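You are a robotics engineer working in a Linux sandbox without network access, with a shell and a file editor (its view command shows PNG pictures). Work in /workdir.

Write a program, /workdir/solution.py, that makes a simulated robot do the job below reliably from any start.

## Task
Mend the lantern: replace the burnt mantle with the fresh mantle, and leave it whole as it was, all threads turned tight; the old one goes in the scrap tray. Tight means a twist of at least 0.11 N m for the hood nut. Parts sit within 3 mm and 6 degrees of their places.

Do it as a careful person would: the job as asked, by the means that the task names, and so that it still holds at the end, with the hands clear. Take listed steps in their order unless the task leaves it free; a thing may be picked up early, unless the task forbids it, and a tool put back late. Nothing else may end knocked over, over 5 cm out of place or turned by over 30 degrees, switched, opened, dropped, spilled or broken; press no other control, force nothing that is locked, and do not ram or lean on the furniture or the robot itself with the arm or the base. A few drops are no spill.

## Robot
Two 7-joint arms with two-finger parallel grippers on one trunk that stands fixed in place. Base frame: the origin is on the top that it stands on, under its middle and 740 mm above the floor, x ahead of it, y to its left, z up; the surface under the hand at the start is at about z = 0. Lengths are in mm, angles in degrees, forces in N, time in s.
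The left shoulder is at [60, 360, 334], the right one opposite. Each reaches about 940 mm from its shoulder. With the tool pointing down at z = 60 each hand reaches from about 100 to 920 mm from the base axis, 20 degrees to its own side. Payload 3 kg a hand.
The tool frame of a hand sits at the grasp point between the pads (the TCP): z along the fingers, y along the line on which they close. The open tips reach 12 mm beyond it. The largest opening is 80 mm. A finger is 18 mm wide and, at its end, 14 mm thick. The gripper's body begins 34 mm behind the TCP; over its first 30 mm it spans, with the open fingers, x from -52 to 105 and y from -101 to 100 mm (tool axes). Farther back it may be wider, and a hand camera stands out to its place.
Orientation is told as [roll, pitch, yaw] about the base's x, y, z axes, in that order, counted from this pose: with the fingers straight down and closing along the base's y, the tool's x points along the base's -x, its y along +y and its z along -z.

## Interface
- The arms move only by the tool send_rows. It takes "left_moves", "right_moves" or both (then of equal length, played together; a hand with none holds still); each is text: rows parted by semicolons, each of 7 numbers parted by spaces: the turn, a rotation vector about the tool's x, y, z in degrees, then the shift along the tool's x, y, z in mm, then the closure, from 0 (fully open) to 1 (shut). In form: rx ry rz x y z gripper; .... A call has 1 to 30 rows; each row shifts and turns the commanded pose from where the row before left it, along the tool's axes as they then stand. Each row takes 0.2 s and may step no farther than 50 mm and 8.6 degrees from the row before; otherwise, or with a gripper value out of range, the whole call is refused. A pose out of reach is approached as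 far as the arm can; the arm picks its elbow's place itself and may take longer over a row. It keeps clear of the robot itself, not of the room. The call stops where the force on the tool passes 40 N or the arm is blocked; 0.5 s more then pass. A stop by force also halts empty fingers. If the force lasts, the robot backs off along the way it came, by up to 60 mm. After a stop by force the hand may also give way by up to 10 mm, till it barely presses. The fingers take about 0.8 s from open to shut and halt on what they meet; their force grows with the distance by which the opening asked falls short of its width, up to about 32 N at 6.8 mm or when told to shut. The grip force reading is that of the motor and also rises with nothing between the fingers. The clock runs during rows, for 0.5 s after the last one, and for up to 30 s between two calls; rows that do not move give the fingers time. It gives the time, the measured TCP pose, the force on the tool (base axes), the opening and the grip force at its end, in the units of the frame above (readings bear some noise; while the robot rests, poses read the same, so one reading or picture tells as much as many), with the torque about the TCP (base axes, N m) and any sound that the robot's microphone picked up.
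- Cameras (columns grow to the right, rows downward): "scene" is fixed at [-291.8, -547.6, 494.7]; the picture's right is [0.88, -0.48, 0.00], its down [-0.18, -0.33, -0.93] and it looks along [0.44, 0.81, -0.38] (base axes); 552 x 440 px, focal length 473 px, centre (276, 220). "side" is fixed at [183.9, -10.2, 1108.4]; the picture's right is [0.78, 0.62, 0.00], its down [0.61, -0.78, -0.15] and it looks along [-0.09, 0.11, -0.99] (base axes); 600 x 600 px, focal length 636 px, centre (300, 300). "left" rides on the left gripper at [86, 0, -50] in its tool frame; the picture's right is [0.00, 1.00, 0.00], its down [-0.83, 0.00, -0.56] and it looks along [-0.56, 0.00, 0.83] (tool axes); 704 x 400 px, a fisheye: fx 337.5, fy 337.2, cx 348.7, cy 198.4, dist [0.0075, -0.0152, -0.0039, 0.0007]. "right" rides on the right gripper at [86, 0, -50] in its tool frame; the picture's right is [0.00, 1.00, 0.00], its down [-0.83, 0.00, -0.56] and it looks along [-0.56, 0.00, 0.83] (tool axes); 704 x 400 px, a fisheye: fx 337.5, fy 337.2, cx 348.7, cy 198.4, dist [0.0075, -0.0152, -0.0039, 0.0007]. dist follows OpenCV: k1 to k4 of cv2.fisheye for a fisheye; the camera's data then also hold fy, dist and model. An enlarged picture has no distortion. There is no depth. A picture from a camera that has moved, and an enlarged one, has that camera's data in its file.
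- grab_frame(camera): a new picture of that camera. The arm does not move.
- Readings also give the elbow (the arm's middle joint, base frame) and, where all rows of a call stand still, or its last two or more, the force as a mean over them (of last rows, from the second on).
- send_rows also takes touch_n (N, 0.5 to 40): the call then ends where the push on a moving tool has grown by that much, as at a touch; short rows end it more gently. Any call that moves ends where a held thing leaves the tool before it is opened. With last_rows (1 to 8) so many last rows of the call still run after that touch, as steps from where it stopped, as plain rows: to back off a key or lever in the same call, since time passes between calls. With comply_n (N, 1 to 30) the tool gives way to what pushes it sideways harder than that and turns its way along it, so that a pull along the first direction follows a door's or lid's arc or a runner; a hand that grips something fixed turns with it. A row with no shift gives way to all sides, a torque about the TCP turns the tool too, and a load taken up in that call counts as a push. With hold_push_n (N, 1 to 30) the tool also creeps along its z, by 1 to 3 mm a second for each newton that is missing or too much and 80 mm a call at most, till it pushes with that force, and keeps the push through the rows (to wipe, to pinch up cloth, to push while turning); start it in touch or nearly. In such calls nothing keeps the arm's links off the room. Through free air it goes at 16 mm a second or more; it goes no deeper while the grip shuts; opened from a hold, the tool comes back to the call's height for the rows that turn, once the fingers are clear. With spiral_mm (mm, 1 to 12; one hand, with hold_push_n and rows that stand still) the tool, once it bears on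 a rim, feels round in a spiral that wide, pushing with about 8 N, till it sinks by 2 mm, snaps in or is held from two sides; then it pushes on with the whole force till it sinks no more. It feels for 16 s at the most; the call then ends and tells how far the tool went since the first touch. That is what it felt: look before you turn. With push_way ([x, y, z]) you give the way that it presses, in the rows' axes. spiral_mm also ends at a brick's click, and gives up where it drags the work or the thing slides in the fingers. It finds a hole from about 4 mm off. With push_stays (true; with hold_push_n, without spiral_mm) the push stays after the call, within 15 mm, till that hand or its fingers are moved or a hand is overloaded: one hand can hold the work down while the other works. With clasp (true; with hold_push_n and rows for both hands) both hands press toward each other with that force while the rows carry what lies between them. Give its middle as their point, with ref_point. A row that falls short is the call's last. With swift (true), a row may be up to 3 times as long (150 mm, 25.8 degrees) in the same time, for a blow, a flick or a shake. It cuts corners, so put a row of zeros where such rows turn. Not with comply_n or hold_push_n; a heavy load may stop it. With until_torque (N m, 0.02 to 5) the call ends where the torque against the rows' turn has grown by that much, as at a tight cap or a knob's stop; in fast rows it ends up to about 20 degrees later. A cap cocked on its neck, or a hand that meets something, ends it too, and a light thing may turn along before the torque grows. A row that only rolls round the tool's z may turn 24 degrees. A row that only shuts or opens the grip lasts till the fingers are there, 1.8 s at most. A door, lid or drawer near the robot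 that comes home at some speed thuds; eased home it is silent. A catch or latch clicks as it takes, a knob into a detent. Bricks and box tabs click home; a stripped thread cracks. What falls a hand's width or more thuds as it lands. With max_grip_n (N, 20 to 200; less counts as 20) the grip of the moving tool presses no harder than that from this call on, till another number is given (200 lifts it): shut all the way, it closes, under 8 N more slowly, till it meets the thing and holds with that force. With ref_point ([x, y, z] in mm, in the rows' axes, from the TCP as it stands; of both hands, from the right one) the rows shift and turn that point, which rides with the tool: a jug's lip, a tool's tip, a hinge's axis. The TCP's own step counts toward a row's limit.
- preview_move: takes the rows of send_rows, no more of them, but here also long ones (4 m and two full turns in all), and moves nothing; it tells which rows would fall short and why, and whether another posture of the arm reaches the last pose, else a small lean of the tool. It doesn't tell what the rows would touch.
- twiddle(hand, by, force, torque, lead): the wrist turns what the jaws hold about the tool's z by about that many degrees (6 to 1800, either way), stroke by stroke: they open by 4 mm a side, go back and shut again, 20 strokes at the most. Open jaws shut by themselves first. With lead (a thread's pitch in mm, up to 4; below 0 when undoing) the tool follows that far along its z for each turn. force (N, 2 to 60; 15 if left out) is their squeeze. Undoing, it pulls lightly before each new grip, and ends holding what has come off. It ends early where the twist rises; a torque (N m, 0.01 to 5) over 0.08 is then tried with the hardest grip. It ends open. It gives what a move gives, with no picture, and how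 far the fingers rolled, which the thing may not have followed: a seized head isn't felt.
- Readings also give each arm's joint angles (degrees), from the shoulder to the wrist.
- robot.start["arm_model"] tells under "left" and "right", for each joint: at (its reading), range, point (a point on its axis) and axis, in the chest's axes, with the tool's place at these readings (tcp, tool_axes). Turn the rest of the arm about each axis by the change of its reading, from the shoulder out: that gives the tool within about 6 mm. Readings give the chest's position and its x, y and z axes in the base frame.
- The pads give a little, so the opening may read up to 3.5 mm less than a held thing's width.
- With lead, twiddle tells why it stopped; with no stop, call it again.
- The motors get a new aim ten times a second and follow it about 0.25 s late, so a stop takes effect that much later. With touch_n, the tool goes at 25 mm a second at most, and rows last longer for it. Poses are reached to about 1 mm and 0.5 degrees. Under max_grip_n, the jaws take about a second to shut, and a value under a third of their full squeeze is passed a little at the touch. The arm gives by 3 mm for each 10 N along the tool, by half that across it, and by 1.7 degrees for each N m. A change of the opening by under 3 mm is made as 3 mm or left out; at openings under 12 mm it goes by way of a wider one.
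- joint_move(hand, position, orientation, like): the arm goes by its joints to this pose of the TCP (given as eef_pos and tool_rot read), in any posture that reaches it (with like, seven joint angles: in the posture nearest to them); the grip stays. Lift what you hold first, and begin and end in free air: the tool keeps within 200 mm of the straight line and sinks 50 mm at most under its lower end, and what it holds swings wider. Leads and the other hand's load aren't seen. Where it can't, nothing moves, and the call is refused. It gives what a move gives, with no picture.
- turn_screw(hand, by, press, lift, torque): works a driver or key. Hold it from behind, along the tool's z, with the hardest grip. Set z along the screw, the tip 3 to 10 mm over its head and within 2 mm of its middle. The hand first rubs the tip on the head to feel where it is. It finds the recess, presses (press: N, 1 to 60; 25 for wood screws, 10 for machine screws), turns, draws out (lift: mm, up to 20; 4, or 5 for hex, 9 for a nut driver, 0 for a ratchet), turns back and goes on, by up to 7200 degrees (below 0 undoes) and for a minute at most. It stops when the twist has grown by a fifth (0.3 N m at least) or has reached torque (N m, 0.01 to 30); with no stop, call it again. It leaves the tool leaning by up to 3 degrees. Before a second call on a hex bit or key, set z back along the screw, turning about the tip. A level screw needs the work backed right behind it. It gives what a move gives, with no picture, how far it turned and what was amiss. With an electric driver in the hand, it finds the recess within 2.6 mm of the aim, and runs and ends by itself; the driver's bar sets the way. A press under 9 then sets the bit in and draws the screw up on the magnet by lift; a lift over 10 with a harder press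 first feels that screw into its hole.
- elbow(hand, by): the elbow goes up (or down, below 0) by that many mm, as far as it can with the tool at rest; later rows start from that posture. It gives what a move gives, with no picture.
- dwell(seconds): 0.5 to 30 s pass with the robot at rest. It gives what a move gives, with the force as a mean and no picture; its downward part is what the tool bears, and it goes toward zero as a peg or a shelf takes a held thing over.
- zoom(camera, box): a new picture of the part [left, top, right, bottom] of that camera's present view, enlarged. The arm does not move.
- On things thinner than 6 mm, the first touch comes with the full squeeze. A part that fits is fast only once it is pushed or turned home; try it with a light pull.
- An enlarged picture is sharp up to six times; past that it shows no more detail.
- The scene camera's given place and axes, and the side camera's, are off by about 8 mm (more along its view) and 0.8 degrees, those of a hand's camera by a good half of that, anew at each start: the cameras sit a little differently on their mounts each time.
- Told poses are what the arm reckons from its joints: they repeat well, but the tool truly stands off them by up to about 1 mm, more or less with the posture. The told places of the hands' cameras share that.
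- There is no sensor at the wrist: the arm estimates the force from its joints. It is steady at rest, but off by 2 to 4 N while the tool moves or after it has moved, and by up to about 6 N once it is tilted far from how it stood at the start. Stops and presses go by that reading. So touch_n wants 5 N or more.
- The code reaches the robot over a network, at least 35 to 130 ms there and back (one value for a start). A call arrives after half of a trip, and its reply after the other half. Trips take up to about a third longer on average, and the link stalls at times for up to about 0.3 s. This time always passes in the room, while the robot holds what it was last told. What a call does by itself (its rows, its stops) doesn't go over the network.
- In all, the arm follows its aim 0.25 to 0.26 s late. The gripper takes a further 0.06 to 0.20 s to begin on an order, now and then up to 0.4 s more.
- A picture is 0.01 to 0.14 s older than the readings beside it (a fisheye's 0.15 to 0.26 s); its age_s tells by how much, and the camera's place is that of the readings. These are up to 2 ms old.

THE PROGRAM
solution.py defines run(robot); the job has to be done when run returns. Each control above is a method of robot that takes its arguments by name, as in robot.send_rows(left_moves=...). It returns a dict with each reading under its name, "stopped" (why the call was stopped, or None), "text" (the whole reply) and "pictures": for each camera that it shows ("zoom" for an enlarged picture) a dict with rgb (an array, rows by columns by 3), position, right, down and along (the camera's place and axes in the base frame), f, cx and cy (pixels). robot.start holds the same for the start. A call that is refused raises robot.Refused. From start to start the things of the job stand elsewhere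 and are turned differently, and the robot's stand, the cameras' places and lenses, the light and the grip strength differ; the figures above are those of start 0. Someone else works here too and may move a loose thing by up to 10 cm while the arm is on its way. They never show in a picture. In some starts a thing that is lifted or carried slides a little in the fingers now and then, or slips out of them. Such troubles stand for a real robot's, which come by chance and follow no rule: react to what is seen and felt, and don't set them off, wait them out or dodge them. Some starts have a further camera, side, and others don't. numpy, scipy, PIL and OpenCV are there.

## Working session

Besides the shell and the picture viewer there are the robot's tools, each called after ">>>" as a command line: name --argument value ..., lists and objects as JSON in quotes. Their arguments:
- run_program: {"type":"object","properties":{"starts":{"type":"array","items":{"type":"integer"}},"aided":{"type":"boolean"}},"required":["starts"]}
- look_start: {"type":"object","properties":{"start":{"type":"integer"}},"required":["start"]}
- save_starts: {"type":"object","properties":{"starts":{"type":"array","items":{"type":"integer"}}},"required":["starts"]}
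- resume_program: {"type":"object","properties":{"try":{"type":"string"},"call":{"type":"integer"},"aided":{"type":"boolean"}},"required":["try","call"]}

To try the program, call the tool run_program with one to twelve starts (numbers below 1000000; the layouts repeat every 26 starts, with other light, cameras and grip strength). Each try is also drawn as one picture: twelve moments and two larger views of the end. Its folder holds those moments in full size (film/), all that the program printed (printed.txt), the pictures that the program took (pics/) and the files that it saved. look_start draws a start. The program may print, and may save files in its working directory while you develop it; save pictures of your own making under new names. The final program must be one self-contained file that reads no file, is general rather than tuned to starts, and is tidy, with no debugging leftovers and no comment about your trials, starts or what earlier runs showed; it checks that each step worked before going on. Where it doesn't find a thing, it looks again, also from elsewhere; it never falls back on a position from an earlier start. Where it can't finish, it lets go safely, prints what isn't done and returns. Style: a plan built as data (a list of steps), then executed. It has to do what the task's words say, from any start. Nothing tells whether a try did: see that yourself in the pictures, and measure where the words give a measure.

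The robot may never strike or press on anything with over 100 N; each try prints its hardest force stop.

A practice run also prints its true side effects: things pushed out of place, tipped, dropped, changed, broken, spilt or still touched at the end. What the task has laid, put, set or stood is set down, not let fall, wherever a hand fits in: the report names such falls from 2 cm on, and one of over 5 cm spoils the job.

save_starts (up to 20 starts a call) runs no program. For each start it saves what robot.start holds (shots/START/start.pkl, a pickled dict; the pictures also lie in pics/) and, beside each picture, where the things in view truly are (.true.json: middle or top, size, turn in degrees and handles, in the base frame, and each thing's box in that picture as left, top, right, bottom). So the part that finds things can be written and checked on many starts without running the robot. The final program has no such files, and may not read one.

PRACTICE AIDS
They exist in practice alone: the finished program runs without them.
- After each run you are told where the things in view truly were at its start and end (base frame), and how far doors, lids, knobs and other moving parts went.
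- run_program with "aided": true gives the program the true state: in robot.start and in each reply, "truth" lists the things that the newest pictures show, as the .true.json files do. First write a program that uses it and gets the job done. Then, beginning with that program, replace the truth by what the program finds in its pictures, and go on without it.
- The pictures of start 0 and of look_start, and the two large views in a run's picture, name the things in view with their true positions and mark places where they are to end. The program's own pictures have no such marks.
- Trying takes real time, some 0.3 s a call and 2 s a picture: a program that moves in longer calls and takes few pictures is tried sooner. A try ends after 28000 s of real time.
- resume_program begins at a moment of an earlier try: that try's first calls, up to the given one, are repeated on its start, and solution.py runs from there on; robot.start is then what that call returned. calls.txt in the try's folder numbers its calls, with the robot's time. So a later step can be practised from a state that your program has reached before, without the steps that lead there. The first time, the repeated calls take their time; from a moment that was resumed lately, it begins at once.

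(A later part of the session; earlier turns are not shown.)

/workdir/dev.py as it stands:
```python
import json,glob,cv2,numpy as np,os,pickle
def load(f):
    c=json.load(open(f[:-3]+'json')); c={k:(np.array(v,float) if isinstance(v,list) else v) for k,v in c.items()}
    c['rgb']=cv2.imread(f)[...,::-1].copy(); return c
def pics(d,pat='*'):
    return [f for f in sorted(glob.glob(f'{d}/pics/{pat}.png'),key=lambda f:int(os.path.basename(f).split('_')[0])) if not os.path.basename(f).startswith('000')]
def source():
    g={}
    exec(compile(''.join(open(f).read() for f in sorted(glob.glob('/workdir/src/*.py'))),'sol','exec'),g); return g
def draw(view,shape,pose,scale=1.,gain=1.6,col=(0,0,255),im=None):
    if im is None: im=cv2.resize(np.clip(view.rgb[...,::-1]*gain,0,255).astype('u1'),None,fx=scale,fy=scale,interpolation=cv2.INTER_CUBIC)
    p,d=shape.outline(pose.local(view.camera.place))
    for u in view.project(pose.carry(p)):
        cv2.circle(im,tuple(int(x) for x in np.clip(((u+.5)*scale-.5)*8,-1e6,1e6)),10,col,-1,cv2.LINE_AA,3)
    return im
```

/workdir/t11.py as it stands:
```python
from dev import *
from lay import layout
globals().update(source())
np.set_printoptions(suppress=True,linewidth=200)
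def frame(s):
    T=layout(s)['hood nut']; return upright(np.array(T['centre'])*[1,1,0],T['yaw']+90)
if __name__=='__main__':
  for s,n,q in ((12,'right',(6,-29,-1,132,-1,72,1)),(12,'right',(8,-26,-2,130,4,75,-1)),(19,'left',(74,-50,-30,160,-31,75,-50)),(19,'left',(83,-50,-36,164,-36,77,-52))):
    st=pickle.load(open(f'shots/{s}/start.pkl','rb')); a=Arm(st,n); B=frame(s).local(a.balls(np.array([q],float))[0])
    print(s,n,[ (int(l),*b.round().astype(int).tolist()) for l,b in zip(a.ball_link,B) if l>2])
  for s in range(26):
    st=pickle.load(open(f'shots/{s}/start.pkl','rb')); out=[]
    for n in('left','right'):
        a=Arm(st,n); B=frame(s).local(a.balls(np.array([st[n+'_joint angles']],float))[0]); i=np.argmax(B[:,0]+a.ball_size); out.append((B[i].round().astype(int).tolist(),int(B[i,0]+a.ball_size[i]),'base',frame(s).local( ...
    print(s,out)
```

```bash
cd /workdir && cat src/g_*.py src/h_*.py
```

```text
# ---------------------------------------------------------------------------- driving a hand

class Hand:
    """One arm with its gripper and camera. `readings` is shared by both hands."""

    def __init__(self, robot, readings, name):
        self.robot, self.readings, self.name = robot, readings, name
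        self.arm = Arm(robot.start, name)
        self.lens = robot.start["pictures"][name]
        self.told_camera = self.tool.undone() @ told_pose(self.lens)
        self.camera_error = AS_IT_IS
        self.closure = 0.0

    def read(self, what):
        return np.array(self.readings[f"{self.name}_{what}"], float)

    @property
    def tool(self):
        return Pose(self.read("eef_pos"), Rotation.from_euler("xyz", self.read("tool_rot"), degrees=True).as_matrix()
                    @ FINGERS_DOWN)

    @property
    def posture(self):
        return self.read("joint angles")

    @property
    def holding(self):
        return self.closure == 1 and self.read("grip_width") > 3

    def call(self, control, **arguments):
        try:
            reply = getattr(self.robot, control)(**arguments)
        except self.robot.Refused as refusal:
            raise Setback(f"{control} was refused: {refusal}") from None
        self.readings.update(reply)
        return reply

    def rows(self, targets, stride, swing):
        rows, at = [], self.tool
        for target in targets:
            for step in steps_between(at, target, stride, swing):
                change, at = at.undone() @ step, step
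                rows.append([*turn_vector(change.frame), *change.place, self.closure])
        return rows

    def moves(self, rows):
        return {f"{self.name}_moves": ";".join(" ".join(f"{value:.3f}" for value in row) for row in rows)}

    def send(self, rows, **options):
        """Runs the rows; tells whether they ended at a touch that was asked for."""
        for first in range(0, len(rows), 30):
            reply = self.call("send_rows", **self.moves(rows[first:first + 30]), **options)
            if "touch_n" in options and "as was asked" in (reply["stopped"] or ""):
                return True
            if reply["stopped"] or "out of reach" in reply["text"]:
                raise Setback(f"the {self.name} arm stopped: {reply['stopped'] or 'out of reach'}")
        return False

    def move(self, *targets, stride=30, **options):
        """Goes in straight lines through the tool poses, halting at each."""
        return any(self.send(self.rows([target], stride, 7), **options) for target in targets)

    def roll(self, angle, **options):
        count = int(np.ceil(abs(angle) / 24))
        self.send([[0, 0, angle / count, 0, 0, 0, self.closure]] * count, **options)

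    def can_move(self, *targets):
        reply = self.call("preview_move", **self.moves(self.rows(targets, 400, 90)))
        return "every row is in reach" in reply["text"]

    def open(self, width):
        self.closure = 1 - min(width, 80) / 80
        self.send([[0] * 6 + [self.closure]])

    def shut(self, force=20):
        self.closure = 1
        self.send([[0] * 6 + [1]], max_grip_n=force)

    def swing(self, posture):
        """Goes to a posture by the joints, in pieces short enough to keep to the straight way."""
        count = int(np.abs(posture - self.posture)[:6].max() / 55) + 1
        for piece in np.linspace(self.posture, posture, count + 1)[1:]:
            tool = self.arm.tool(piece[None])[0]
            angles = Rotation.from_matrix(tool.frame @ FINGERS_DOWN).as_euler("xyz", degrees=True)
            reply = self.call("joint_move", hand=self.name, position=tool.place.tolist(), orientation=angles.tolist(),
                              like=piece.tolist())
            if reply["stopped"] or np.abs(self.posture - piece).max() > 25:
                raise Setback(f"the {self.name} arm did not get to its posture: {reply['stopped']}")

    def view(self, picture):
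        return View(picture, told_pose(picture) @ self.camera_error)

    def look(self):
        return self.view(self.call("grab_frame", camera=self.name)["pictures"][self.name])

    def zoom(self, points, margin):
        """An enlarged picture that takes in the points and so many mm around them."""
        whole = View(self.lens, self.tool @ self.told_camera @ self.camera_error)
        pixels = whole.project(points)
        middle = np.clip((pixels.min(0) + pixels.max(0)) / 2, 20, whole.size - 20)
        half = max(np.ptp(pixels, axis=0).max() / 2 + margin * whole.pixels_per_mm(points.mean(0)), 30)
        box = np.clip([middle - half, middle + half], 0, whole.size).astype(int).ravel()
        return self.view(self.call("zoom", camera=self.name, box=box.tolist())["pictures"]["zoom"])


class Crew:
    """The two hands: one works while the other rests out of the way."""

    def __init__(self, robot):
        readings = dict(robot.start)
        self.hands = [Hand(robot, readings, name) for name in ("left", "right")]
        self.world = World([hand.arm for hand in self.hands])

    def other(self, hand):
        return self.hands[hand is self.hands[0]]

    def planner(self, hand, part=None):
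        return Planner(self.world, hand.arm, self.other(hand).arm, self.other(hand).arm.rest, part)

    def offers(self, routes_by, part=None, hands=None):
        """The best routes that `routes_by(planner)` gives for the hands, as (hand, route)."""
        offers = [(hand, route) for hand in hands or self.hands for route in routes_by(self.planner(hand, part))[:6]]

        def cost(offer):
            hand, route = offer
            change = np.abs(route.posture - hand.posture).max()
            return route.cost + change / 400 + 0.5 * (np.abs(hand.posture - hand.arm.rest).max() < 30)

        return sorted(offers, key=cost)

    def travel(self, hand, posture):
        other = self.other(hand)
        planner = Planner(self.world, hand.arm, other.arm, other.posture)
        stops = planner.way(hand.posture, posture)
        for stop in stops:
            hand.swing(stop)
        return bool(stops)

    def retire(self, hand):
        if np.abs(hand.posture - hand.arm.rest).max() > 6 and not self.travel(hand, hand.arm.rest):
            raise Setback(f"the {hand.name} arm finds no way to its rest")

    def withdraw(self):
        for hand in sorted(self.hands, key=lambda hand: hand.tool.place[2]):
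            self.retire(hand)

    def approach(self, offers, start, moves=lambda route: []):
        """Brings the empty hand of the first offer that works to `start(route)`, ready for `moves(route)`."""
        for hand, route in offers:
            self.retire(self.other(hand))
            posture = route.posture[None]
            for tool in steps_between(hand.arm.tool(posture), in_a_row([start(route)]), 20, 10):
                posture, _ = hand.arm.follow(posture, tool)
            if self.travel(hand, posture[0]) and (not moves(route) or hand.can_move(*moves(route))):
                return hand, route
        raise Setback("neither arm finds a clear way")

    def stand_at(self, tools, hands=None):
        """Brings a hand to one of these tool poses."""
        offers = self.offers(lambda planner: planner.stands(tools), hands=hands)
        return self.approach(offers, lambda route: route.source)[0]


# ---------------------------------------------------------------------------- finding things

LOOKOUTS = [(230, 0, 440), (330, 220, 440), (330, -220, 440)]
MORE_LOOKOUTS = [(150, 130, 440), (150, -130, 440), (400, 0, 440)]
STILL_THERE, FOUND, SURE = 0.55, 0.75, 0.92    # shares of a thing's usual score
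STANDING = np.array([2, 2, 0.6, 0, 0, 0])      # how far off things may well be: along and about x, y, z
RESTING = np.array([2, 2, 0.6, 0, 0, 4])
ASKEW = np.array([2, 2, 4, 5, 5, 0])
HELD = np.array([2.5, 0.4, 2.5, 0.5, 4, 0])    # in the tool's axes


def looking_at(point, headings, tilts, distances, asides=(0,)):
    """Tool poses that stand back from a point along the fingers, and to one side."""
    headings, tilts, distances, asides = grid(headings, tilts, distances, asides).T
    frames = tool_frame(headings, tilts)
    return Pose(point - distances[:, None] * frames[..., 2] + asides[:, None] * frames[..., 1], frames)


def best_first(fits):
    return sorted(fits, key=lambda fit: -fit[1])


class Finder:
    """Keeps the world's poses up to date by looking."""

    def __init__(self, crew):
        self.crew, self.world = crew, crew.world

    def sight(self, hand, thing, pose, freedom=None, reach=16):
        """The pose of a thing that is near this one, from an enlarged picture, with the score of the fit."""
        shape = self.world.shape_of(thing)
        if freedom is None:
            level = abs(pose.axis[2]) > 0.99 and not isinstance(shape, Panel)
            freedom = ASKEW if on_lantern(pose) else STANDING if level else RESTING
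        view = hand.zoom(pose.carry(shape.outline(pose.local(hand.tool.place))[0]), reach + 5)
        pose, score = refine(view, shape, slide(view, shape, pose, reach, 2)[0], freedom)
        return pose, score / thing.clarity

    def confirm(self, hand, thing):
        """Looks at a thing where it was last seen, and notes its pose."""
        thing = LANTERN if thing in self.world.stack else thing
        pose, score = self.sight(hand, thing, self.world.poses[thing])
        if score < STILL_THERE:
            raise Setback(f"the {thing.name} is not where it was expected")
        self.world.poses[thing] = pose

    def hold_on(self, hand, part, hold):
        """The tool's pose in the axes of the part that it holds, as it is seen now."""
        expected = hand.tool @ hold.undone()
        view = hand.zoom(expected.carry(part.rims), 10)
        for looseness in (1, 3):
            pose, score = refine(view, part.shape, expected, HELD * looseness, hand.tool.frame,
                                 (looseness, 0.8, 0.4, 0.25))
            if score > STILL_THERE * part.clarity:
                return pose.undone() @ hand.tool
        raise Setback(f"the {part.name} is not seen in the fingers")

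    def nut_rise(self, hand):
        """How far the nut stands above its seat."""
        stack = self.world.stack
        last = stack.pop(NUT)
        try:
            self.confirm(hand, LANTERN)
        finally:
            stack[NUT] = last
        seat = self.world.poses[LANTERN].shifted(NUT.seat * UP)
        view, rises = hand.zoom(seat.carry(NUT.rims), 15), np.arange(-1.5, 9, 0.1)
        scores = view.agreement(NUT.shape.outline(seat.local(view.camera.place)), seat.shifted(np.outer(rises, UP)), 0.4)
        if scores.max() < STILL_THERE * NUT.clarity:
            raise Setback("the nut is not seen on the rod")
        stack[NUT] = NUT.seat + rises[np.argmax(scores)]
        return stack[NUT] - NUT.seat

    def likely_places(self, wide, thing):
        """Places on the table that are in sight and show the thing's colour."""
        bare = wide.shows_bare(MAP_CELLS)
        likely = (distances(bare) < 90) & (norm(MAP_CELLS - wide.camera.place * [1, 1, 0]) < 1.1 * wide.camera.place[2])
        if thing is LEAFLET:
            likely[::2], likely[:, ::2] = False, False
        places = self.world.supported(MAP_CELLS[likely]) if thing in SMALL_THINGS else MAP_CELLS[likely & ~bare]
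        if thing.colour:
            low, high = np.array(thing.colour).T
            fitting = ((wide.colours > low) & (wide.colours < high)).all(2).astype(np.float32)
            probes = wide.project(places + min(0.6 * thing.shape.height, 22) * UP)
            places = places[sample(cv2.blur(fitting, (11, 11)), probes) > 0.25]
        return places[self.world.in_sight(places, wide.camera.place, thing)]

    def proposals(self, hand, wide, thing):
        """The few poses of a thing that fit best, of all that can be seen from here."""
        shape, places, found = self.world.shape_of(thing), self.likely_places(wide, thing), []
        tiles, blur = places[:, :2] // 170, 5 if thing is LEAFLET else 2.5
        for tile in np.unique(tiles, axis=0):
            here, tries = places[(tiles == tile).all(1)], []
            view = hand.zoom(here, 45) if thing in SMALL_THINGS else wide
            for attitude in thing.attitudes:
                outline = shape.outline(attitude.shifted(here.mean(0)).local(view.camera.place))
                scores = view.agreement([half[::len(half) // 100 + 1] for half in outline], attitude.shifted(here), blur)
                tries.append((attitude.shifted(here[np.argmax(scores)]), scores.max()))
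            found += [refine(view, shape, pose, RESTING * blur / 2, blurs=(2, 0.7))
                      for pose, _ in tries[:1] + best_first(tries[1:])[:2]]
        return [pose for pose, score in best_first(found)[:3] if score > STILL_THERE * thing.clarity]

    def search(self, hand, wide, thing):
        """Sightings of a thing from where the hand is, beginning where it was last seen."""
        last = self.world.poses.get(thing)
        if last is not None and wide.shows(wide.project(last.place)):
            yield self.sight(hand, thing, last, reach=10)
        for guess in self.proposals(hand, wide, thing):
            yield self.sight(hand, thing, guess, reach=10)

    def go_to(self, lookout):
        hand = self.crew.stand_at(looking_at(np.array(lookout), (165, 180, 195), (22, 30), [0]))
        return hand, hand.look()

    def survey(self, sights, things):
        """Looks for things through (hand, wide picture) pairs; gives the pictures and the things not found."""
        views, best = [], dict.fromkeys(things, FOUND)
        for hand, wide in sights:
            views.append(wide)
            for thing in things:
                for pose, score in self.search(hand, wide, thing) if best[thing] < SURE else ():
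                    if score > best[thing]:
                        self.world.poses[thing], best[thing] = pose, score
                    if score > SURE:
                        break
        return views, [thing for thing in things if best[thing] == FOUND]

    def overlook(self):
        """Charts the table, the hedge and the big things from where the arms rest."""
        def sights():
            for hand, roll in product(self.crew.hands, (65, -65, 0)):
                hand.swing(np.r_[hand.arm.rest[:6], roll])
                yield hand, hand.look()

        self.crew.withdraw()
        views, _ = self.survey(sights(), (LANTERN, LEAFLET, TRAY, BLOCK))
        self.world.place_hedge(views)
        self.world.chart(np.any([view.shows_bare(MAP_CELLS) for view in views], 0))

    def look_round(self):
        """Looks for all loose things from closer by, and forgets the small ones that are not seen."""
        things = [thing for thing in (LANTERN, TRAY, BLOCK, *SMALL_THINGS) if thing not in self.world.stack]
        views, missing = self.survey(map(self.go_to, LOOKOUTS), things)
        for thing in set(missing).intersection(SMALL_THINGS):
            self.world.poses.pop(thing, None)
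        self.world.chart(np.any([self.world.bare] + [view.shows_bare(MAP_CELLS) for view in views], 0))

    def on_the_lantern(self, part):
        """Looks whether a part that was lost has come to rest on the lantern."""
        seat = self.world.seat(part)
        hand = self.crew.stand_at(looking_at(seat.place * [1, 1, 0] + 235 * UP, range(0, 360, 20), [0], [60]))
        pose, score = self.sight(hand, part, seat, reach=6)
        if score > FOUND:
            self.world.poses[part] = pose
        return score > FOUND

    def need(self, thing):
        """Makes sure that a thing's pose is known, looking from more places if it is not."""
        if thing in self.world.poses or thing in self.world.stack:
            return
        if thing in SMALL_THINGS and self.on_the_lantern(thing):
            return
        if self.survey(map(self.go_to, MORE_LOOKOUTS), [thing])[1]:
            raise Setback(f"the {thing.name} was not found")

    def calibrate(self, hand):
        """Finds how the hand's camera sits, from how the lantern seems to shift between viewpoints."""
        shape, sightings = self.world.shape_of(LANTERN), []
        top = self.world.poses[LANTERN].shifted(205 * UP)
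        outward = heading_of(hand.arm.base - top.place)
        for turned, tilt, distance, aside in ((0, 35, 130, 0), (-60, 35, 75, 35), (-60, 0, 75, 0), (60, 0, 75, 0),
                                              (60, 35, 75, -35), (0, 15, 75, 0)):
            headings = outward + turned + np.array([-30, -15, 0, 15, 30])
            tools = looking_at(top.place, headings, [tilt], [distance], [aside])
            offers = self.crew.offers(lambda planner: planner.stands(tools), hands=[hand])
            if offers:
                self.crew.approach(offers, lambda route: route.source)
                pose, score = self.sight(hand, LANTERN, self.world.poses[LANTERN], STANDING + [0, 0, 3, 0, 0, 0])
                told = hand.tool @ hand.told_camera
                if score > STILL_THERE:
                    sightings.append((told, (told @ hand.camera_error).undone() @ pose.shifted(205 * UP)))
        if len(sightings) < 3:
            raise Setback("the lantern was not seen often enough")
        told, seen = (in_a_row(poses) for poses in zip(*sightings))

        def misses(x):
            cameras = told @ Pose(x[:3], turn(x[3:6]))
            places = (cameras @ seen).place
            rays, miss = unit(places - cameras.place), places - [x[6], x[7], 205]
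            miss = miss - 0.6 * rays * (miss * rays).sum(1, keepdims=True)
            return np.r_[miss.ravel() / 0.5, x[:3] / 4, x[3:6] / 0.35]

        fit = optimize.least_squares(misses, np.r_[np.zeros(6), top.place[:2]], loss="soft_l1")
        if np.abs(fit.fun).max() > 6:
            raise Setback("the sightings of the lantern do not agree")
        hand.camera_error = Pose(fit.x[:3], turn(fit.x[3:6]))
        self.world.poses[LANTERN] = upright([*fit.x[6:], 0])
```

```bash
cd /workdir && cat src/i_*.py; cat off.py t15.py
```

```text
# ---------------------------------------------------------------------------- the job

NUDGES = np.r_[np.zeros((2, 3)), 1.2 * compass(np.arange(0, 360, 90)), 2.2 * compass(np.arange(45, 405, 60))]
PUSH = 11                     # N down on the nut while it is turned; this keeps the lantern from turning along
TIGHT = 0.14                  # N m over the free-running twist


class Job:
    """The steps of the plan. Each goes by what is known of the world, so that it can be tried again."""

    def __init__(self, robot):
        self.crew = Crew(robot)
        self.world, self.finder = self.crew.world, Finder(self.crew)
        self.lantern_shift = np.zeros(3)

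    # ------------------------------------------------------------------------ where parts may go

    def spots(self, part, pose):
        """Poses on the table for a part that keeps the attitude of `pose`, with their costs."""
        world, lying = self.world, abs(pose.axis[2]) < 0.5
        attitude = part.lying if lying else AS_IT_IS if pose.axis[2] > 0 else part.reversed
        goals = spread(world.free_spots(part), turned_round(attitude, 30))
        costs = (norm(goals.place - world.poses[LANTERN].place) + norm(goals.place - MIDDLE)) / 500
        for thing in {TRAY, FRESH}.intersection(world.poses) - {part}:
            costs += 2 * np.exp(-(norm(goals.place - world.poses[thing].place) / 130) ** 2)
        return goals, costs

    def seats(self, part):
        """Poses on the lantern; a part that came from it goes back the same way round, if it can."""
        goals = spread(self.world.seat(part).place[None], turned_round(AS_IT_IS, 10))
        return goals, (angle_between(AS_IT_IS, goals) > 1) * float(part in PARTS)

    def tray_places(self, _part):
        tray = self.world.poses[TRAY]
        goals = spread(tray.carry(grid((-22, 0, 22), (-12, 0, 12), (TRAY_FLOOR, TRAY_FLOOR + 8))), turned_round(AS_IT_IS, 10))
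        return goals, norm(goals.place - tray.place) / 100 + 0.7 * (goals.place[:, 2] > TRAY_FLOOR + 4)

    def offers(self, part, goals, costs):
        source = self.world.pose_of(part)
        either_end = part.two_ended and abs(source.axis[2]) < 0.5
        sources = in_a_row([source, source @ part.reversed][:1 + either_end])
        tilts = part.tilts if on_lantern(source) or on_lantern(goals).any() else ANY_TILT
        return self.crew.offers(lambda planner: planner.carries(planner.grasps(sources, tilts), goals, costs), part)

    # ------------------------------------------------------------------------ carrying

    def take(self, part, offers, moves):
        """Looks at a part from close by and grasps it. Gives nothing if it was too far off for the route."""
        believed = self.world.pose_of(part)
        hand, route = self.crew.approach(offers, lambda r: r.back_from(r.source), lambda r: [r.source @ r.hold, *moves(r)])
        hand.open(route.opening)
        self.finder.confirm(hand, part)
        seen = self.world.pose_of(part)
        if norm(seen.place - believed.place) > 5 or angle_between(seen, believed) > 6:
            return None, None
        route.source = seen @ believed.undone() @ route.source
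        hand.move(route.back_from(route.source))
        if hand.move(route.source @ route.hold, stride=5, touch_n=8):
            raise Setback(f"the fingers met something on their way to the {part.name}")
        return hand, route

    def carry(self, part, offers):
        """Takes a part along one of the routes; tells whether it got as far as grasping it."""
        hand, route = self.take(part, offers, lambda r: [r.over(r.source), r.before(r.goal), r.over(r.goal), r.goal @ r.hold])
        if hand is None:
            return False
        hand.shut()
        self.world.stack.pop(part, None)
        self.world.poses.pop(part, None)
        try:
            if abs(hand.read("grip_width") - part.width) > 6:
                hand.open(route.opening)
                raise Setback(f"the fingers did not close on the {part.name}")
            self.deliver(hand, part, route)
        except Setback:
            if hand.holding:
                self.set_aside(hand, part, route)
            raise
        return True

    def deliver(self, hand, part, route):
        world, onto_lantern = self.world, on_lantern(route.goal)
        hand.move(route.over(route.source), stride=12)
        hand.move(route.before(route.goal), stride=25)
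        target = LANTERN if onto_lantern else TRAY if world.inside(TRAY, route.goal.place) else None
        if target:
            believed = world.poses[target]
            self.finder.confirm(hand, target)
            route.goal = world.poses[target] @ believed.undone() @ route.goal
        hand.move(route.over(route.goal), stride=20)
        self.lower(hand, part, route)
        hand.open(route.opening)
        hand.move(route.back_from(route.goal), stride=12)
        world.poses[part] = route.goal if onto_lantern else route.goal.shifted(
            -TRAY_FLOOR * 2 * UP * (target is TRAY and route.goal.place[2] > 2 * TRAY_FLOOR))
        self.finder.confirm(hand, part)
        if onto_lantern:
            if norm(world.poses[part].place - route.goal.place) > 3 or world.poses[part].axis[2] < 0.996:
                raise Setback(f"the {part.name} does not sit in its place")
            world.stack[part] = part.seat + part.thread
            del world.poses[part]

    def lower(self, hand, part, route):
        """Lowers the held part till it rests at the goal, feeling round for the way if it catches."""
        onto_lantern = on_lantern(route.goal)
        for nudge in NUDGES if onto_lantern else NUDGES[:2]:
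            route.hold = self.finder.hold_on(hand, part, route.hold)
            down = (route.goal @ route.hold).shifted(nudge)
            height = hand.tool.place[2] - down.place[2]
            hand.move(down.shifted(height * UP), *([] if onto_lantern else [down.shifted(min(height, 45) * UP)]))
            hand.move(down.shifted(-1.2 * UP), stride=2.5, touch_n=6)
            if hand.tool.place[2] - down.place[2] < 2:
                return
            hand.move(hand.tool.shifted(6 * UP))
        raise Setback(f"the {part.name} does not go down to its place")

    def set_aside(self, hand, part, route):
        """Puts a part that is still held on a free spot."""
        self.world.bare &= norm(MAP_CELLS - route.goal.place) > 60
        source = hand.tool @ route.hold.undone()
        held = Route(hand.posture[None], in_a_row([source]), in_a_row([route.hold]), np.array([route.opening]),
                     in_a_row([source]), np.zeros(1), np.zeros(1))
        for attitude in (source, AS_IT_IS, part.lying):
            for other in self.crew.planner(hand, part).carries(held, *self.spots(part, attitude))[:1]:
                return self.deliver(hand, part, other)

    def bring(self, part, goals):
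        """Carries a part to one of the `goals(part)`, by way of a roomier spot if need be."""
        for _ in range(5):
            offers = self.offers(part, *goals(part))
            if not offers:
                self.bring_out(part)
            elif self.carry(part, offers):
                return
        raise Setback(f"no way was found for the {part.name}")

    def bring_out(self, part):
        """Moves a part to a roomier spot, or else the lantern away from it."""
        offers = self.offers(part, *self.spots(part, self.world.pose_of(part)))
        if offers:
            self.carry(part, offers)
            return
        place, home = self.world.pose_of(part).place * [1, 1, 0], self.world.poses[LANTERN].place
        shifts = np.concatenate([length * compass(np.arange(0, 360, 15)) for length in (45, 80, 120)])
        shifts = shifts[unit(shifts) @ unit(home - place) > 0.45]
        self.shift_lantern(shifts[np.argsort(-norm(home + shifts - place))], part)

    def shift_lantern(self, shifts, clear_of=None):
        """Moves the lantern just above the table, by the first of the shifts that has room."""
        world, home = self.world, self.world.poses[LANTERN]
        for shift in shifts:
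            track = home.place * [1, 1, 0] + np.outer(np.linspace(0, 1, 9), shift)
            room = np.minimum(world.footprint_gaps(track, [LANTERN, clear_of, *world.stack]), world.uncharted.gaps(track))
            if room.min() < min(102, room[0] - 1):
                continue

            def routes_by(planner):
                routes = planner.grasps(in_a_row([home]), LANTERN.tilts)
                routes = replace(routes, goal=routes.source.shifted(shift))
                return planner.sift(routes, [routes.goal @ routes.hold, routes.back_from(routes.goal)]).cheapest_first()

            offers = self.crew.offers(routes_by, LANTERN)
            if offers:
                break
        else:
            raise Setback("there is no room to move the lantern")
        hand, route = self.take(LANTERN, offers, lambda r: [r.goal @ r.hold])
        if hand:
            grasp = route.source @ route.hold
            hand.shut(200)
            try:
                hand.move(grasp.shifted(4 * UP), grasp.shifted(shift + 4 * UP), grasp.shifted(shift - 0.5 * UP), stride=6)
            finally:
                moved = (hand.tool.place - grasp.place) * [1, 1, 0]
                self.lantern_shift += moved
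                world.poses[LANTERN] = world.poses[LANTERN].shifted(moved)
                hand.open(route.opening)
            hand.move(route.back_from(world.poses[LANTERN]), stride=12)
            self.finder.confirm(hand, LANTERN)

    # ------------------------------------------------------------------------ turning the nut

    def face_nut(self):
        """Brings an open hand over the nut, with room for the strokes."""
        nut = in_a_row([self.world.pose_of(NUT)])
        offers = self.crew.offers(lambda planner: planner.twists(planner.grasps(nut, NUT.tilts)), NUT)
        hand, route = self.crew.approach(offers, lambda r: r.back_from(r.source), lambda r: [
            rolled(r.source @ r.hold, share * STROKE) for share in (0, -0.5, 0, 0.5)])
        hand.open(route.opening)
        return hand, route

    def strokes(self, hand, route, turns, twist):
        """Grips the nut again and again for `twist()` to turn it by a stroke, till that says it is done."""
        way, stack = np.sign(turns), self.world.stack
        hand.move(route.back_from(self.world.pose_of(NUT)))
        hand.roll(-way * STROKE / 2)
        for _ in range(int(np.ceil(abs(turns) * 360 / STROKE))):
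            grasp = rolled(self.world.pose_of(NUT) @ route.hold, -way * STROKE / 2)
            hand.move(grasp, stride=12)
            hand.shut(200)
            if abs(hand.read("grip_width") - NUT.width) > 5:
                raise Setback("the fingers did not close on the nut")
            done = twist()
            stack[NUT] = np.clip(stack[NUT] - way * STROKE / 360, NUT.seat, NUT.seat + NUT.thread)
            hand.open(route.opening)
            if done:
                break
            hand.roll(-way * STROKE)
        hand.move(hand.tool.shifted(LOOK_BACK * UP), stride=15)
        hand.move(route.back_from(self.world.pose_of(NUT)))
        return done

    # ------------------------------------------------------------------------ the steps

    def raise_arms(self):
        """Draws the hands in and then up to their rest, never farther out than they stand."""
        for hand in self.crew.hands:
            outward = (hand.tool.place - hand.arm.base) * [1, 1, 0]
            hand.move(hand.tool.shifted(min(0, 400 - norm(outward)) * unit(outward)))
        for hand in self.crew.hands:
            hand.move(hand.arm.tool(hand.arm.rest[None])[0].shifted(-60 * UP))
            hand.swing(hand.arm.rest)

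    def overlook(self):
        self.finder.overlook()
        self.finder.need(LANTERN)

    def calibrate(self, name):
        self.finder.need(LANTERN)
        self.finder.calibrate(next(hand for hand in self.crew.hands if hand.name == name))

    def look_round(self):
        self.finder.look_round()

    def clear_way(self, part):
        """Makes sure, while the table is still empty, that a part can be got onto the bare lantern."""
        self.finder.need(part)
        for _ in range(4):
            stack, self.world.stack = self.world.stack, {}
            offers = self.offers(part, *self.seats(part))
            self.world.stack = stack
            if offers:
                return
            self.bring_out(part)
        raise Setback(f"no way was found for the {part.name}")

    def unscrew(self):
        hand, route = self.face_nut()
        rise = self.finder.nut_rise(hand)
        for _ in range(4):
            turns = NUT.thread - rise + 0.3 if rise < NUT.thread - 1 else 1.3
            self.strokes(hand, route, -turns, lambda: hand.roll(-STROKE, hold_push_n=PUSH))
            before, rise = rise, self.finder.nut_rise(hand)
            if min(before, rise) > NUT.thread - 1:
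                return
        raise Setback("the nut does not come off its thread")

    def take_off(self, part):
        self.finder.need(part)
        if on_lantern(self.world.pose_of(part)):
            self.bring(part, lambda _: self.spots(part, AS_IT_IS))

    def scrap(self, part):
        self.finder.need(part)
        self.finder.need(TRAY)
        if not self.in_tray(part):
            self.bring(part, self.tray_places)
        if not self.in_tray(part):
            raise Setback(f"the {part.name} is not in the tray")

    def in_tray(self, part):
        pose = self.world.pose_of(part)
        return not on_lantern(pose) and self.world.inside(TRAY, pose.place + pose.axis * part.shape.height / 2)

    def put_on(self, part):
        self.finder.need(part)
        if part not in self.world.stack:
            self.bring(part, self.seats)

    def tighten(self):
        hand, route = self.face_nut()
        rise, twists = self.finder.nut_rise(hand), []

        def feel():
            for _ in range(STROKE // 8):
                hand.roll(8, hold_push_n=PUSH)
                twists.append(-hand.read("moment") @ hand.tool.axis)
                if len(twists) >= 25:
                    free = np.median(twists[:-10])
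                    if min(np.mean(twists[-10:-5]), np.mean(twists[-5:])) > free + TIGHT:
                        return True
            return False

        for _ in range(4):
            if rise > 2.4:
                self.strokes(hand, route, rise - 2, lambda: hand.roll(STROKE, hold_push_n=PUSH))
                rise = self.finder.nut_rise(hand)
        if rise > 2.4:
            raise Setback("the nut does not take to its thread")
        tight = self.strokes(hand, route, max(rise, 0) + 1.5, feel)
        if self.finder.nut_rise(hand) > 1.2 or not tight:
            raise Setback("the nut is not tight")

    def put_lantern_back(self):
        for _ in range(3):
            if norm(self.lantern_shift) > 8:
                self.shift_lantern([-share * self.lantern_shift for share in (1, 0.8, 0.6)])

    def let_go(self):
        """Opens the hands, setting down first what they still hold, and draws them back from the work."""
        for hand in self.crew.hands:
            if hand.holding:
                hand.move(hand.tool.shifted((15 - hand.tool.place[2]) * UP), stride=3, touch_n=6)
            if hand.closure == 1:
                hand.open(hand.read("grip_width") + 12)
            if hand.tool.place[2] < 250:
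                hand.move(hand.tool @ upright(-45 * UP), stride=10)

    def withdraw(self):
        self.crew.withdraw()


PLAN = [
    ("raise the arms", Job.raise_arms),
    ("look over the table", Job.overlook),
    ("calibrate the left camera", Job.calibrate, "left"),
    ("calibrate the right camera", Job.calibrate, "right"),
    ("find the other things", Job.look_round),
    ("clear the way for the fresh mantle", Job.clear_way, FRESH),
    ("unscrew the nut", Job.unscrew),
    ("take off the nut", Job.take_off, NUT),
    ("take off the hood", Job.take_off, HOOD),
    ("take off the guard", Job.take_off, GUARD),
    ("take off the globe", Job.take_off, GLOBE),
    ("put the burnt mantle in the scrap tray", Job.scrap, BURNT),
    ("put on the fresh mantle", Job.put_on, FRESH),
    ("put on the globe", Job.put_on, GLOBE),
    ("put on the guard", Job.put_on, GUARD),
    ("put on the hood", Job.put_on, HOOD),
    ("put on the nut", Job.put_on, NUT),
    ("tighten the nut", Job.tighten),
    ("put the lantern back where it stood", Job.put_lantern_back),
    ("withdraw the hands", Job.withdraw),
]
TRIES = 6


def attempt(action, *arguments):
    try:
        action(*arguments)
    except Setback as setback:
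        print(f"  setback: {setback}")
        return False
    return True


def run(robot):
    job = Job(robot)
    for number, (what, step, *arguments) in enumerate(PLAN):
        print(what)
        for _ in range(TRIES):
            if attempt(step, job, *arguments):
                break
            attempt(job.let_go)
            attempt(job.overlook)
            attempt(job.look_round)
        else:
            attempt(job.withdraw)
            print("not done:", "; ".join(entry[0] for entry in PLAN[number:]))
            return
    print("the lantern is mended")
from t11 import *
import time
class R:
    class Refused(Exception): pass
def offline(d):
    s=int(d.split('start')[1]); r=R(); r.start=pickle.load(open(f'shots/{s%26}/start.pkl','rb')); job=Job(r); w=job.world
    D=pickle.load(open(d+'/fits.pkl','rb')); N={t.name:t for t in (LANTERN,TRAY,BLOCK,LEAFLET,*SMALL_THINGS)}
    w.poses={N[k]:Pose(*v) for k,v in D['poses'].items()}; F=frame(s%26)
    w.hedge=[Solid(F@upright((1362,0,0)),0,3000,(1000,3000))]; w.chart(D['bare'])
    for h in job.crew.hands: h.readings[h.name+'_joint angles']=h.arm.rest
    return job,D
from off import *
for d,tu,ti,di,asd in (('runs/025_start4',0,35,130,0),('runs/025_start18',60,35,75,-35)):
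    job,D=offline(d); w=job.world; hand=job.crew.hands[1]
    P=job.crew.planner(hand); top=w.poses[LANTERN].shifted(205*UP)
    tools=looking_at(top.place,heading_of(hand.arm.base-top.place)+tu+np.array([-30,0,30]),[ti],[di],[asd]); r=P.stands(tools)[0]
    print(r.posture.round())
    for a in (hand.arm.rest,hand.arm.rest-35*np.eye(7)[0]): print(P.rooms(np.linspace(a,r.posture,9),np.full(9,70)).round().astype(int).T)
```

```bash
cd /workdir && cat t11.py lay.py | head -80; ls shots/4/pics shots/19/pics; ls runs | tail -20; python3 t15.py
```

```text
from dev import *
from lay import layout
globals().update(source())
np.set_printoptions(suppress=True,linewidth=200)
def frame(s):
    T=layout(s)['hood nut']; return upright(np.array(T['centre'])*[1,1,0],T['yaw']+90)
if __name__=='__main__':
  for s,n,q in ((12,'right',(6,-29,-1,132,-1,72,1)),(12,'right',(8,-26,-2,130,4,75,-1)),(19,'left',(74,-50,-30,160,-31,75,-50)),(19,'left',(83,-50,-36,164,-36,77,-52))):
    st=pickle.load(open(f'shots/{s}/start.pkl','rb')); a=Arm(st,n); B=frame(s).local(a.balls(np.array([q],float))[0])
    print(s,n,[ (int(l),*b.round().astype(int).tolist()) for l,b in zip(a.ball_link,B) if l>2])
  for s in range(26):
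    st=pickle.load(open(f'shots/{s}/start.pkl','rb')); out=[]
    for n in('left','right'):
        a=Arm(st,n); B=frame(s).local(a.balls(np.array([st[n+'_joint angles']],float))[0]); i=np.argmax(B[:,0]+a.ball_size); out.append((B[i].round().astype(int).tolist(),int(B[i,0]+a.ball_size[i]),'base',frame(s).local(a.base).round()[:2].tolist()))
    print(s,out)
import json,glob,pickle,numpy as np
def layout(s):
    T={}
    for f in sorted(glob.glob(f'/workdir/shots/{s}/pics/*.true.json')):
        for t in json.load(open(f))['things']: T[t['name']]=t
    try: T.update(json.load(open(f'/workdir/runs/018_start{s}/truth.json')))
    except Exception: pass
    return T
if __name__=='__main__':
    for s in range(26):
        T=layout(s); st=pickle.load(open(f'shots/{s}/start.pkl','rb'))
        def g(n):
            t=T.get(n)
            if not t: return '-'
            c=t.get('centre') or t['top']
            return '(%d,%d,%d y%d t%d)'%(*c,t['yaw'],t.get('tilt',0))
        print(s,'L',g('hood nut'),'M',g('fresh mantle'),'T',g('scrap tray inside'),'B',g('mantle block'),'F',g('leaflet'),'hands',np.round(st['left_eef_pos']).astype(int),np.round(st['right_eef_pos']).astype(int))
shots/19/pics:
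000_left.json
000_left.png
000_left.true.json
000_right.json
000_right.png
000_right.true.json
000_scene.json
000_scene.png
000_scene.true.json
000_side.json
000_side.png
000_side.true.json

shots/4/pics:
000_left.json
000_left.png
000_left.true.json
000_right.json
000_right.png
000_right.true.json
000_scene.json
000_scene.png
000_scene.true.json
000_side.json
000_side.png
000_side.true.json
022_start13
022_start15
022_start21
023_start12
024_start30
024_start31
024_start34
024_start38
024_start40
024_start43
024_start44
024_start45
025_start0
025_start12
025_start14
025_start18
025_start19
025_start2
025_start4
025_start8
[ 70.  23.  -2.  88.  13. 102.  20.]
[[ 59  47   9   0  38  60  60  60  60]
 [ 60  60  60  60  60  60  60  60  60]
 [ 10  15  20  25  30  35  40  45  50]
 [152 156 158 161 163 164 165 166 166]
 [  0   7  15  -6 -37 -34  40  60  60]
 [ 60  60  60  60  60  60  60  60  60]]
[[  0   0   0   0  22  60  60  60  60]
 [  0   0   0  25  60  60  60  60  60]
 [ 10  15  20  25  30  35  40  45  50]
 [152 156 158 161 163 164 165 166 166]
 [-43 -41 -20 -12  -3  11  31  54  60]
 [ 60  60  60  60  60  60  60  60  60]]
[ 51.  54.  49.  59. -45. 116. -12.]
[[ 60  29   0  12  60  60  60  60  14]
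 [ 60  60  60  60  60  60  60  60  41]
 [ 10  11  13  14  16  17  18  20  21]
 [152 153 154 155 156 157 158 158 159]
 [ 60  60 -24 -54 -54  21  35  50  35]
 [ 60  60  60  60  60  60  60  60  60]]
[[ 60  60  60  60  60  60  60  60  14]
 [ 60  60  60  60  60  60  60  60  41]
 [ 10  11  13  14  16  17  18  20  21]
 [152 153 154 155 156 157 158 158 159]
 [ 60  60  60  60  14  33  60  60  35]
 [ 60  60  60  60  60  60  60  60  60]]
```

View /workdir/shots/4/pics/000_side.png

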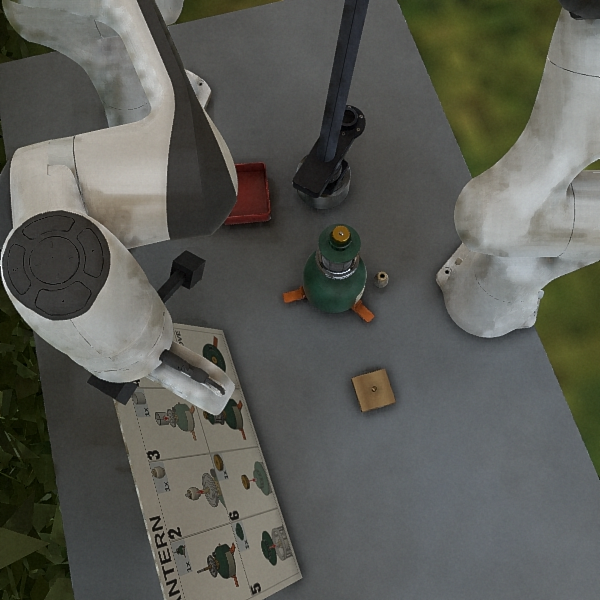

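```bash
cd /workdir && python3 lay.py
```

```text
0 L (190,50,216 y-90 t0) M (82,239,19 y140 t0) T (176,-145,4 y-67 t0) B - F (403,430,133 y-77 t0) hands [477 352 424] [485 -27 438]
1 L (190,50,216 y-90 t0) M (223,303,19 y158 t0) T (241,-202,4 y-79 t0) B - F (556,349,133 y-79 t0) hands [448 352 432] [524 -96 427]
2 L (190,150,216 y-90 t0) M (205,295,12 y-25 t90) T (182,-43,4 y-96 t0) B (224,347,13 y-114 t0) F (473,413,133 y-105 t0) hands [384 518 390] [485   2 429]
3 L (190,50,216 y-90 t0) M (233,333,19 y-22 t0) T (75,-184,4 y-102 t0) B - F (494,376,133 y-98 t0) hands [442 334 474] [407 -51 453]
4 L (170,113,216 y-135 t0) M (124,184,19 y54 t0) T (93,-116,4 y-145 t0) B (304,262,13 y-135 t0) F (549,77,133 y-132 t0) hands [377 573 445] [484  38 407]
5 L (160,-100,216 y90 t0) M (217,-249,19 y-59 t0) T (164,156,4 y64 t0) B - F - hands [484 -36 402] [ 345 -501  415]
6 L (240,-150,216 y-90 t0) M (223,131,19 y150 t0) T (242,-403,4 y-54 t0) B (230,50,13 y-90 t0) F (559,19,133 y-79 t0) hands [485 -21 487] [ 414 -451  405]
7 L (190,150,216 y-90 t0) M (90,174,19 y-29 t0) T (207,-72,4 y-54 t0) B - F (458,515,133 y-97 t0) hands [344 439 486] [530  24 470]
8 L (110,-150,216 y90 t0) M (199,-296,31 y-108 t0) T (171,101,4 y119 t0) B - F - hands [408 -44 450] [ 461 -509  435]
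9 L (160,-200,216 y90 t0) M (228,-469,19 y72 t0) T (136,2,4 y88 t0) B - F - hands [484 -41 442] [ 347 -411  470]
10 L (190,-150,216 y-90 t0) M (139,139,19 y123 t0) T (282,-407,4 y-58 t0) B (180,50,13 y-90 t0) F (559,97,133 y-93 t0) hands [483 -48 418] [ 345 -501  389]
11 L (190,50,216 y-90 t0) M (249,262,19 y-177 t0) T (200,-231,4 y-65 t0) B - F (452,374,133 y-98 t0) hands [468 372 456] [ 644 -105  459]
12 L (140,0,216 y-90 t0) M (153,254,19 y-5 t0) T (20,-195,4 y-110 t0) B - F (552,199,133 y-91 t0) hands [584 232 461] [ 452 -360  389]
13 L (190,50,216 y-90 t0) M (289,180,19 y94 t0) T (281,-178,4 y-106 t0) B - F (580,280,133 y-96 t0) hands [534 302 454] [476 -90 460]
14 L (160,0,216 y90 t0) M (243,-217,19 y-72 t0) T (185,201,4 y104 t0) B - F - hands [484 175 480] [ 694 -360  390]
15 L (190,-50,216 y-90 t0) M (232,66,19 y-45 t0) T (265,-231,4 y-99 t0) B - F (551,234,133 y-82 t0) hands [529  38 394] [ 393 -285  408]
16 L (190,150,216 y-90 t0) M (188,304,19 y-175 t0) T (171,-72,4 y-119 t0) B - F (445,446,133 y-98 t0) hands [394 437 458] [552  16 388]
17 L (190,50,216 y-90 t0) M (209,302,19 y-16 t0) T (211,-204,4 y-65 t0) B - F (540,210,133 y-81 t0) hands [420 304 400] [ 661 -167  384]
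18 L (240,200,216 y-90 t0) M (299,343,19 y46 t0) T (143,-46,4 y-54 t0) B (230,400,13 y-90 t0) F (440,604,133 y-101 t0) hands [390 491 410] [484  31 384]
19 L (254,170,216 y45 t0) M (164,35,12 y-34 t90) T (409,302,4 y34 t0) B - F - hands [370 562 487] [483  47 396]
20 L (240,-150,216 y-90 t0) M (163,80,19 y17 t0) T (262,-330,4 y-120 t0) B - F (581,114,133 y-85 t0) hands [477 -89 415] [ 339 -518  386]
21 L (190,150,216 y-90 t0) M (230,273,19 y-39 t0) T (161,-96,4 y-58 t0) B - F (467,426,133 y-95 t0) hands [322 479 488] [485   6 447]
22 L (160,-100,216 y90 t0) M (128,-215,19 y-42 t0) T (159,93,4 y70 t0) B - F - hands [482 -60 408] [ 460 -484  392]
23 L (240,-200,216 y-90 t0) M (153,-96,19 y123 t0) T (305,-433,4 y-60 t0) B - F (567,12,133 y-82 t0) hands [551 -22 397] [ 413 -477  406]
24 L (240,200,216 y-90 t0) M (276,337,19 y143 t0) T (134,-41,4 y-64 t0) B - F (502,506,133 y-86 t0) hands [441 544 391] [477  87 382]
25 L (160,-100,216 y90 t0) M (333,-167,12 y176 t90) T (169,85,4 y79 t0) B - F - hands [406 -58 475] [ 457 -480  442]
```

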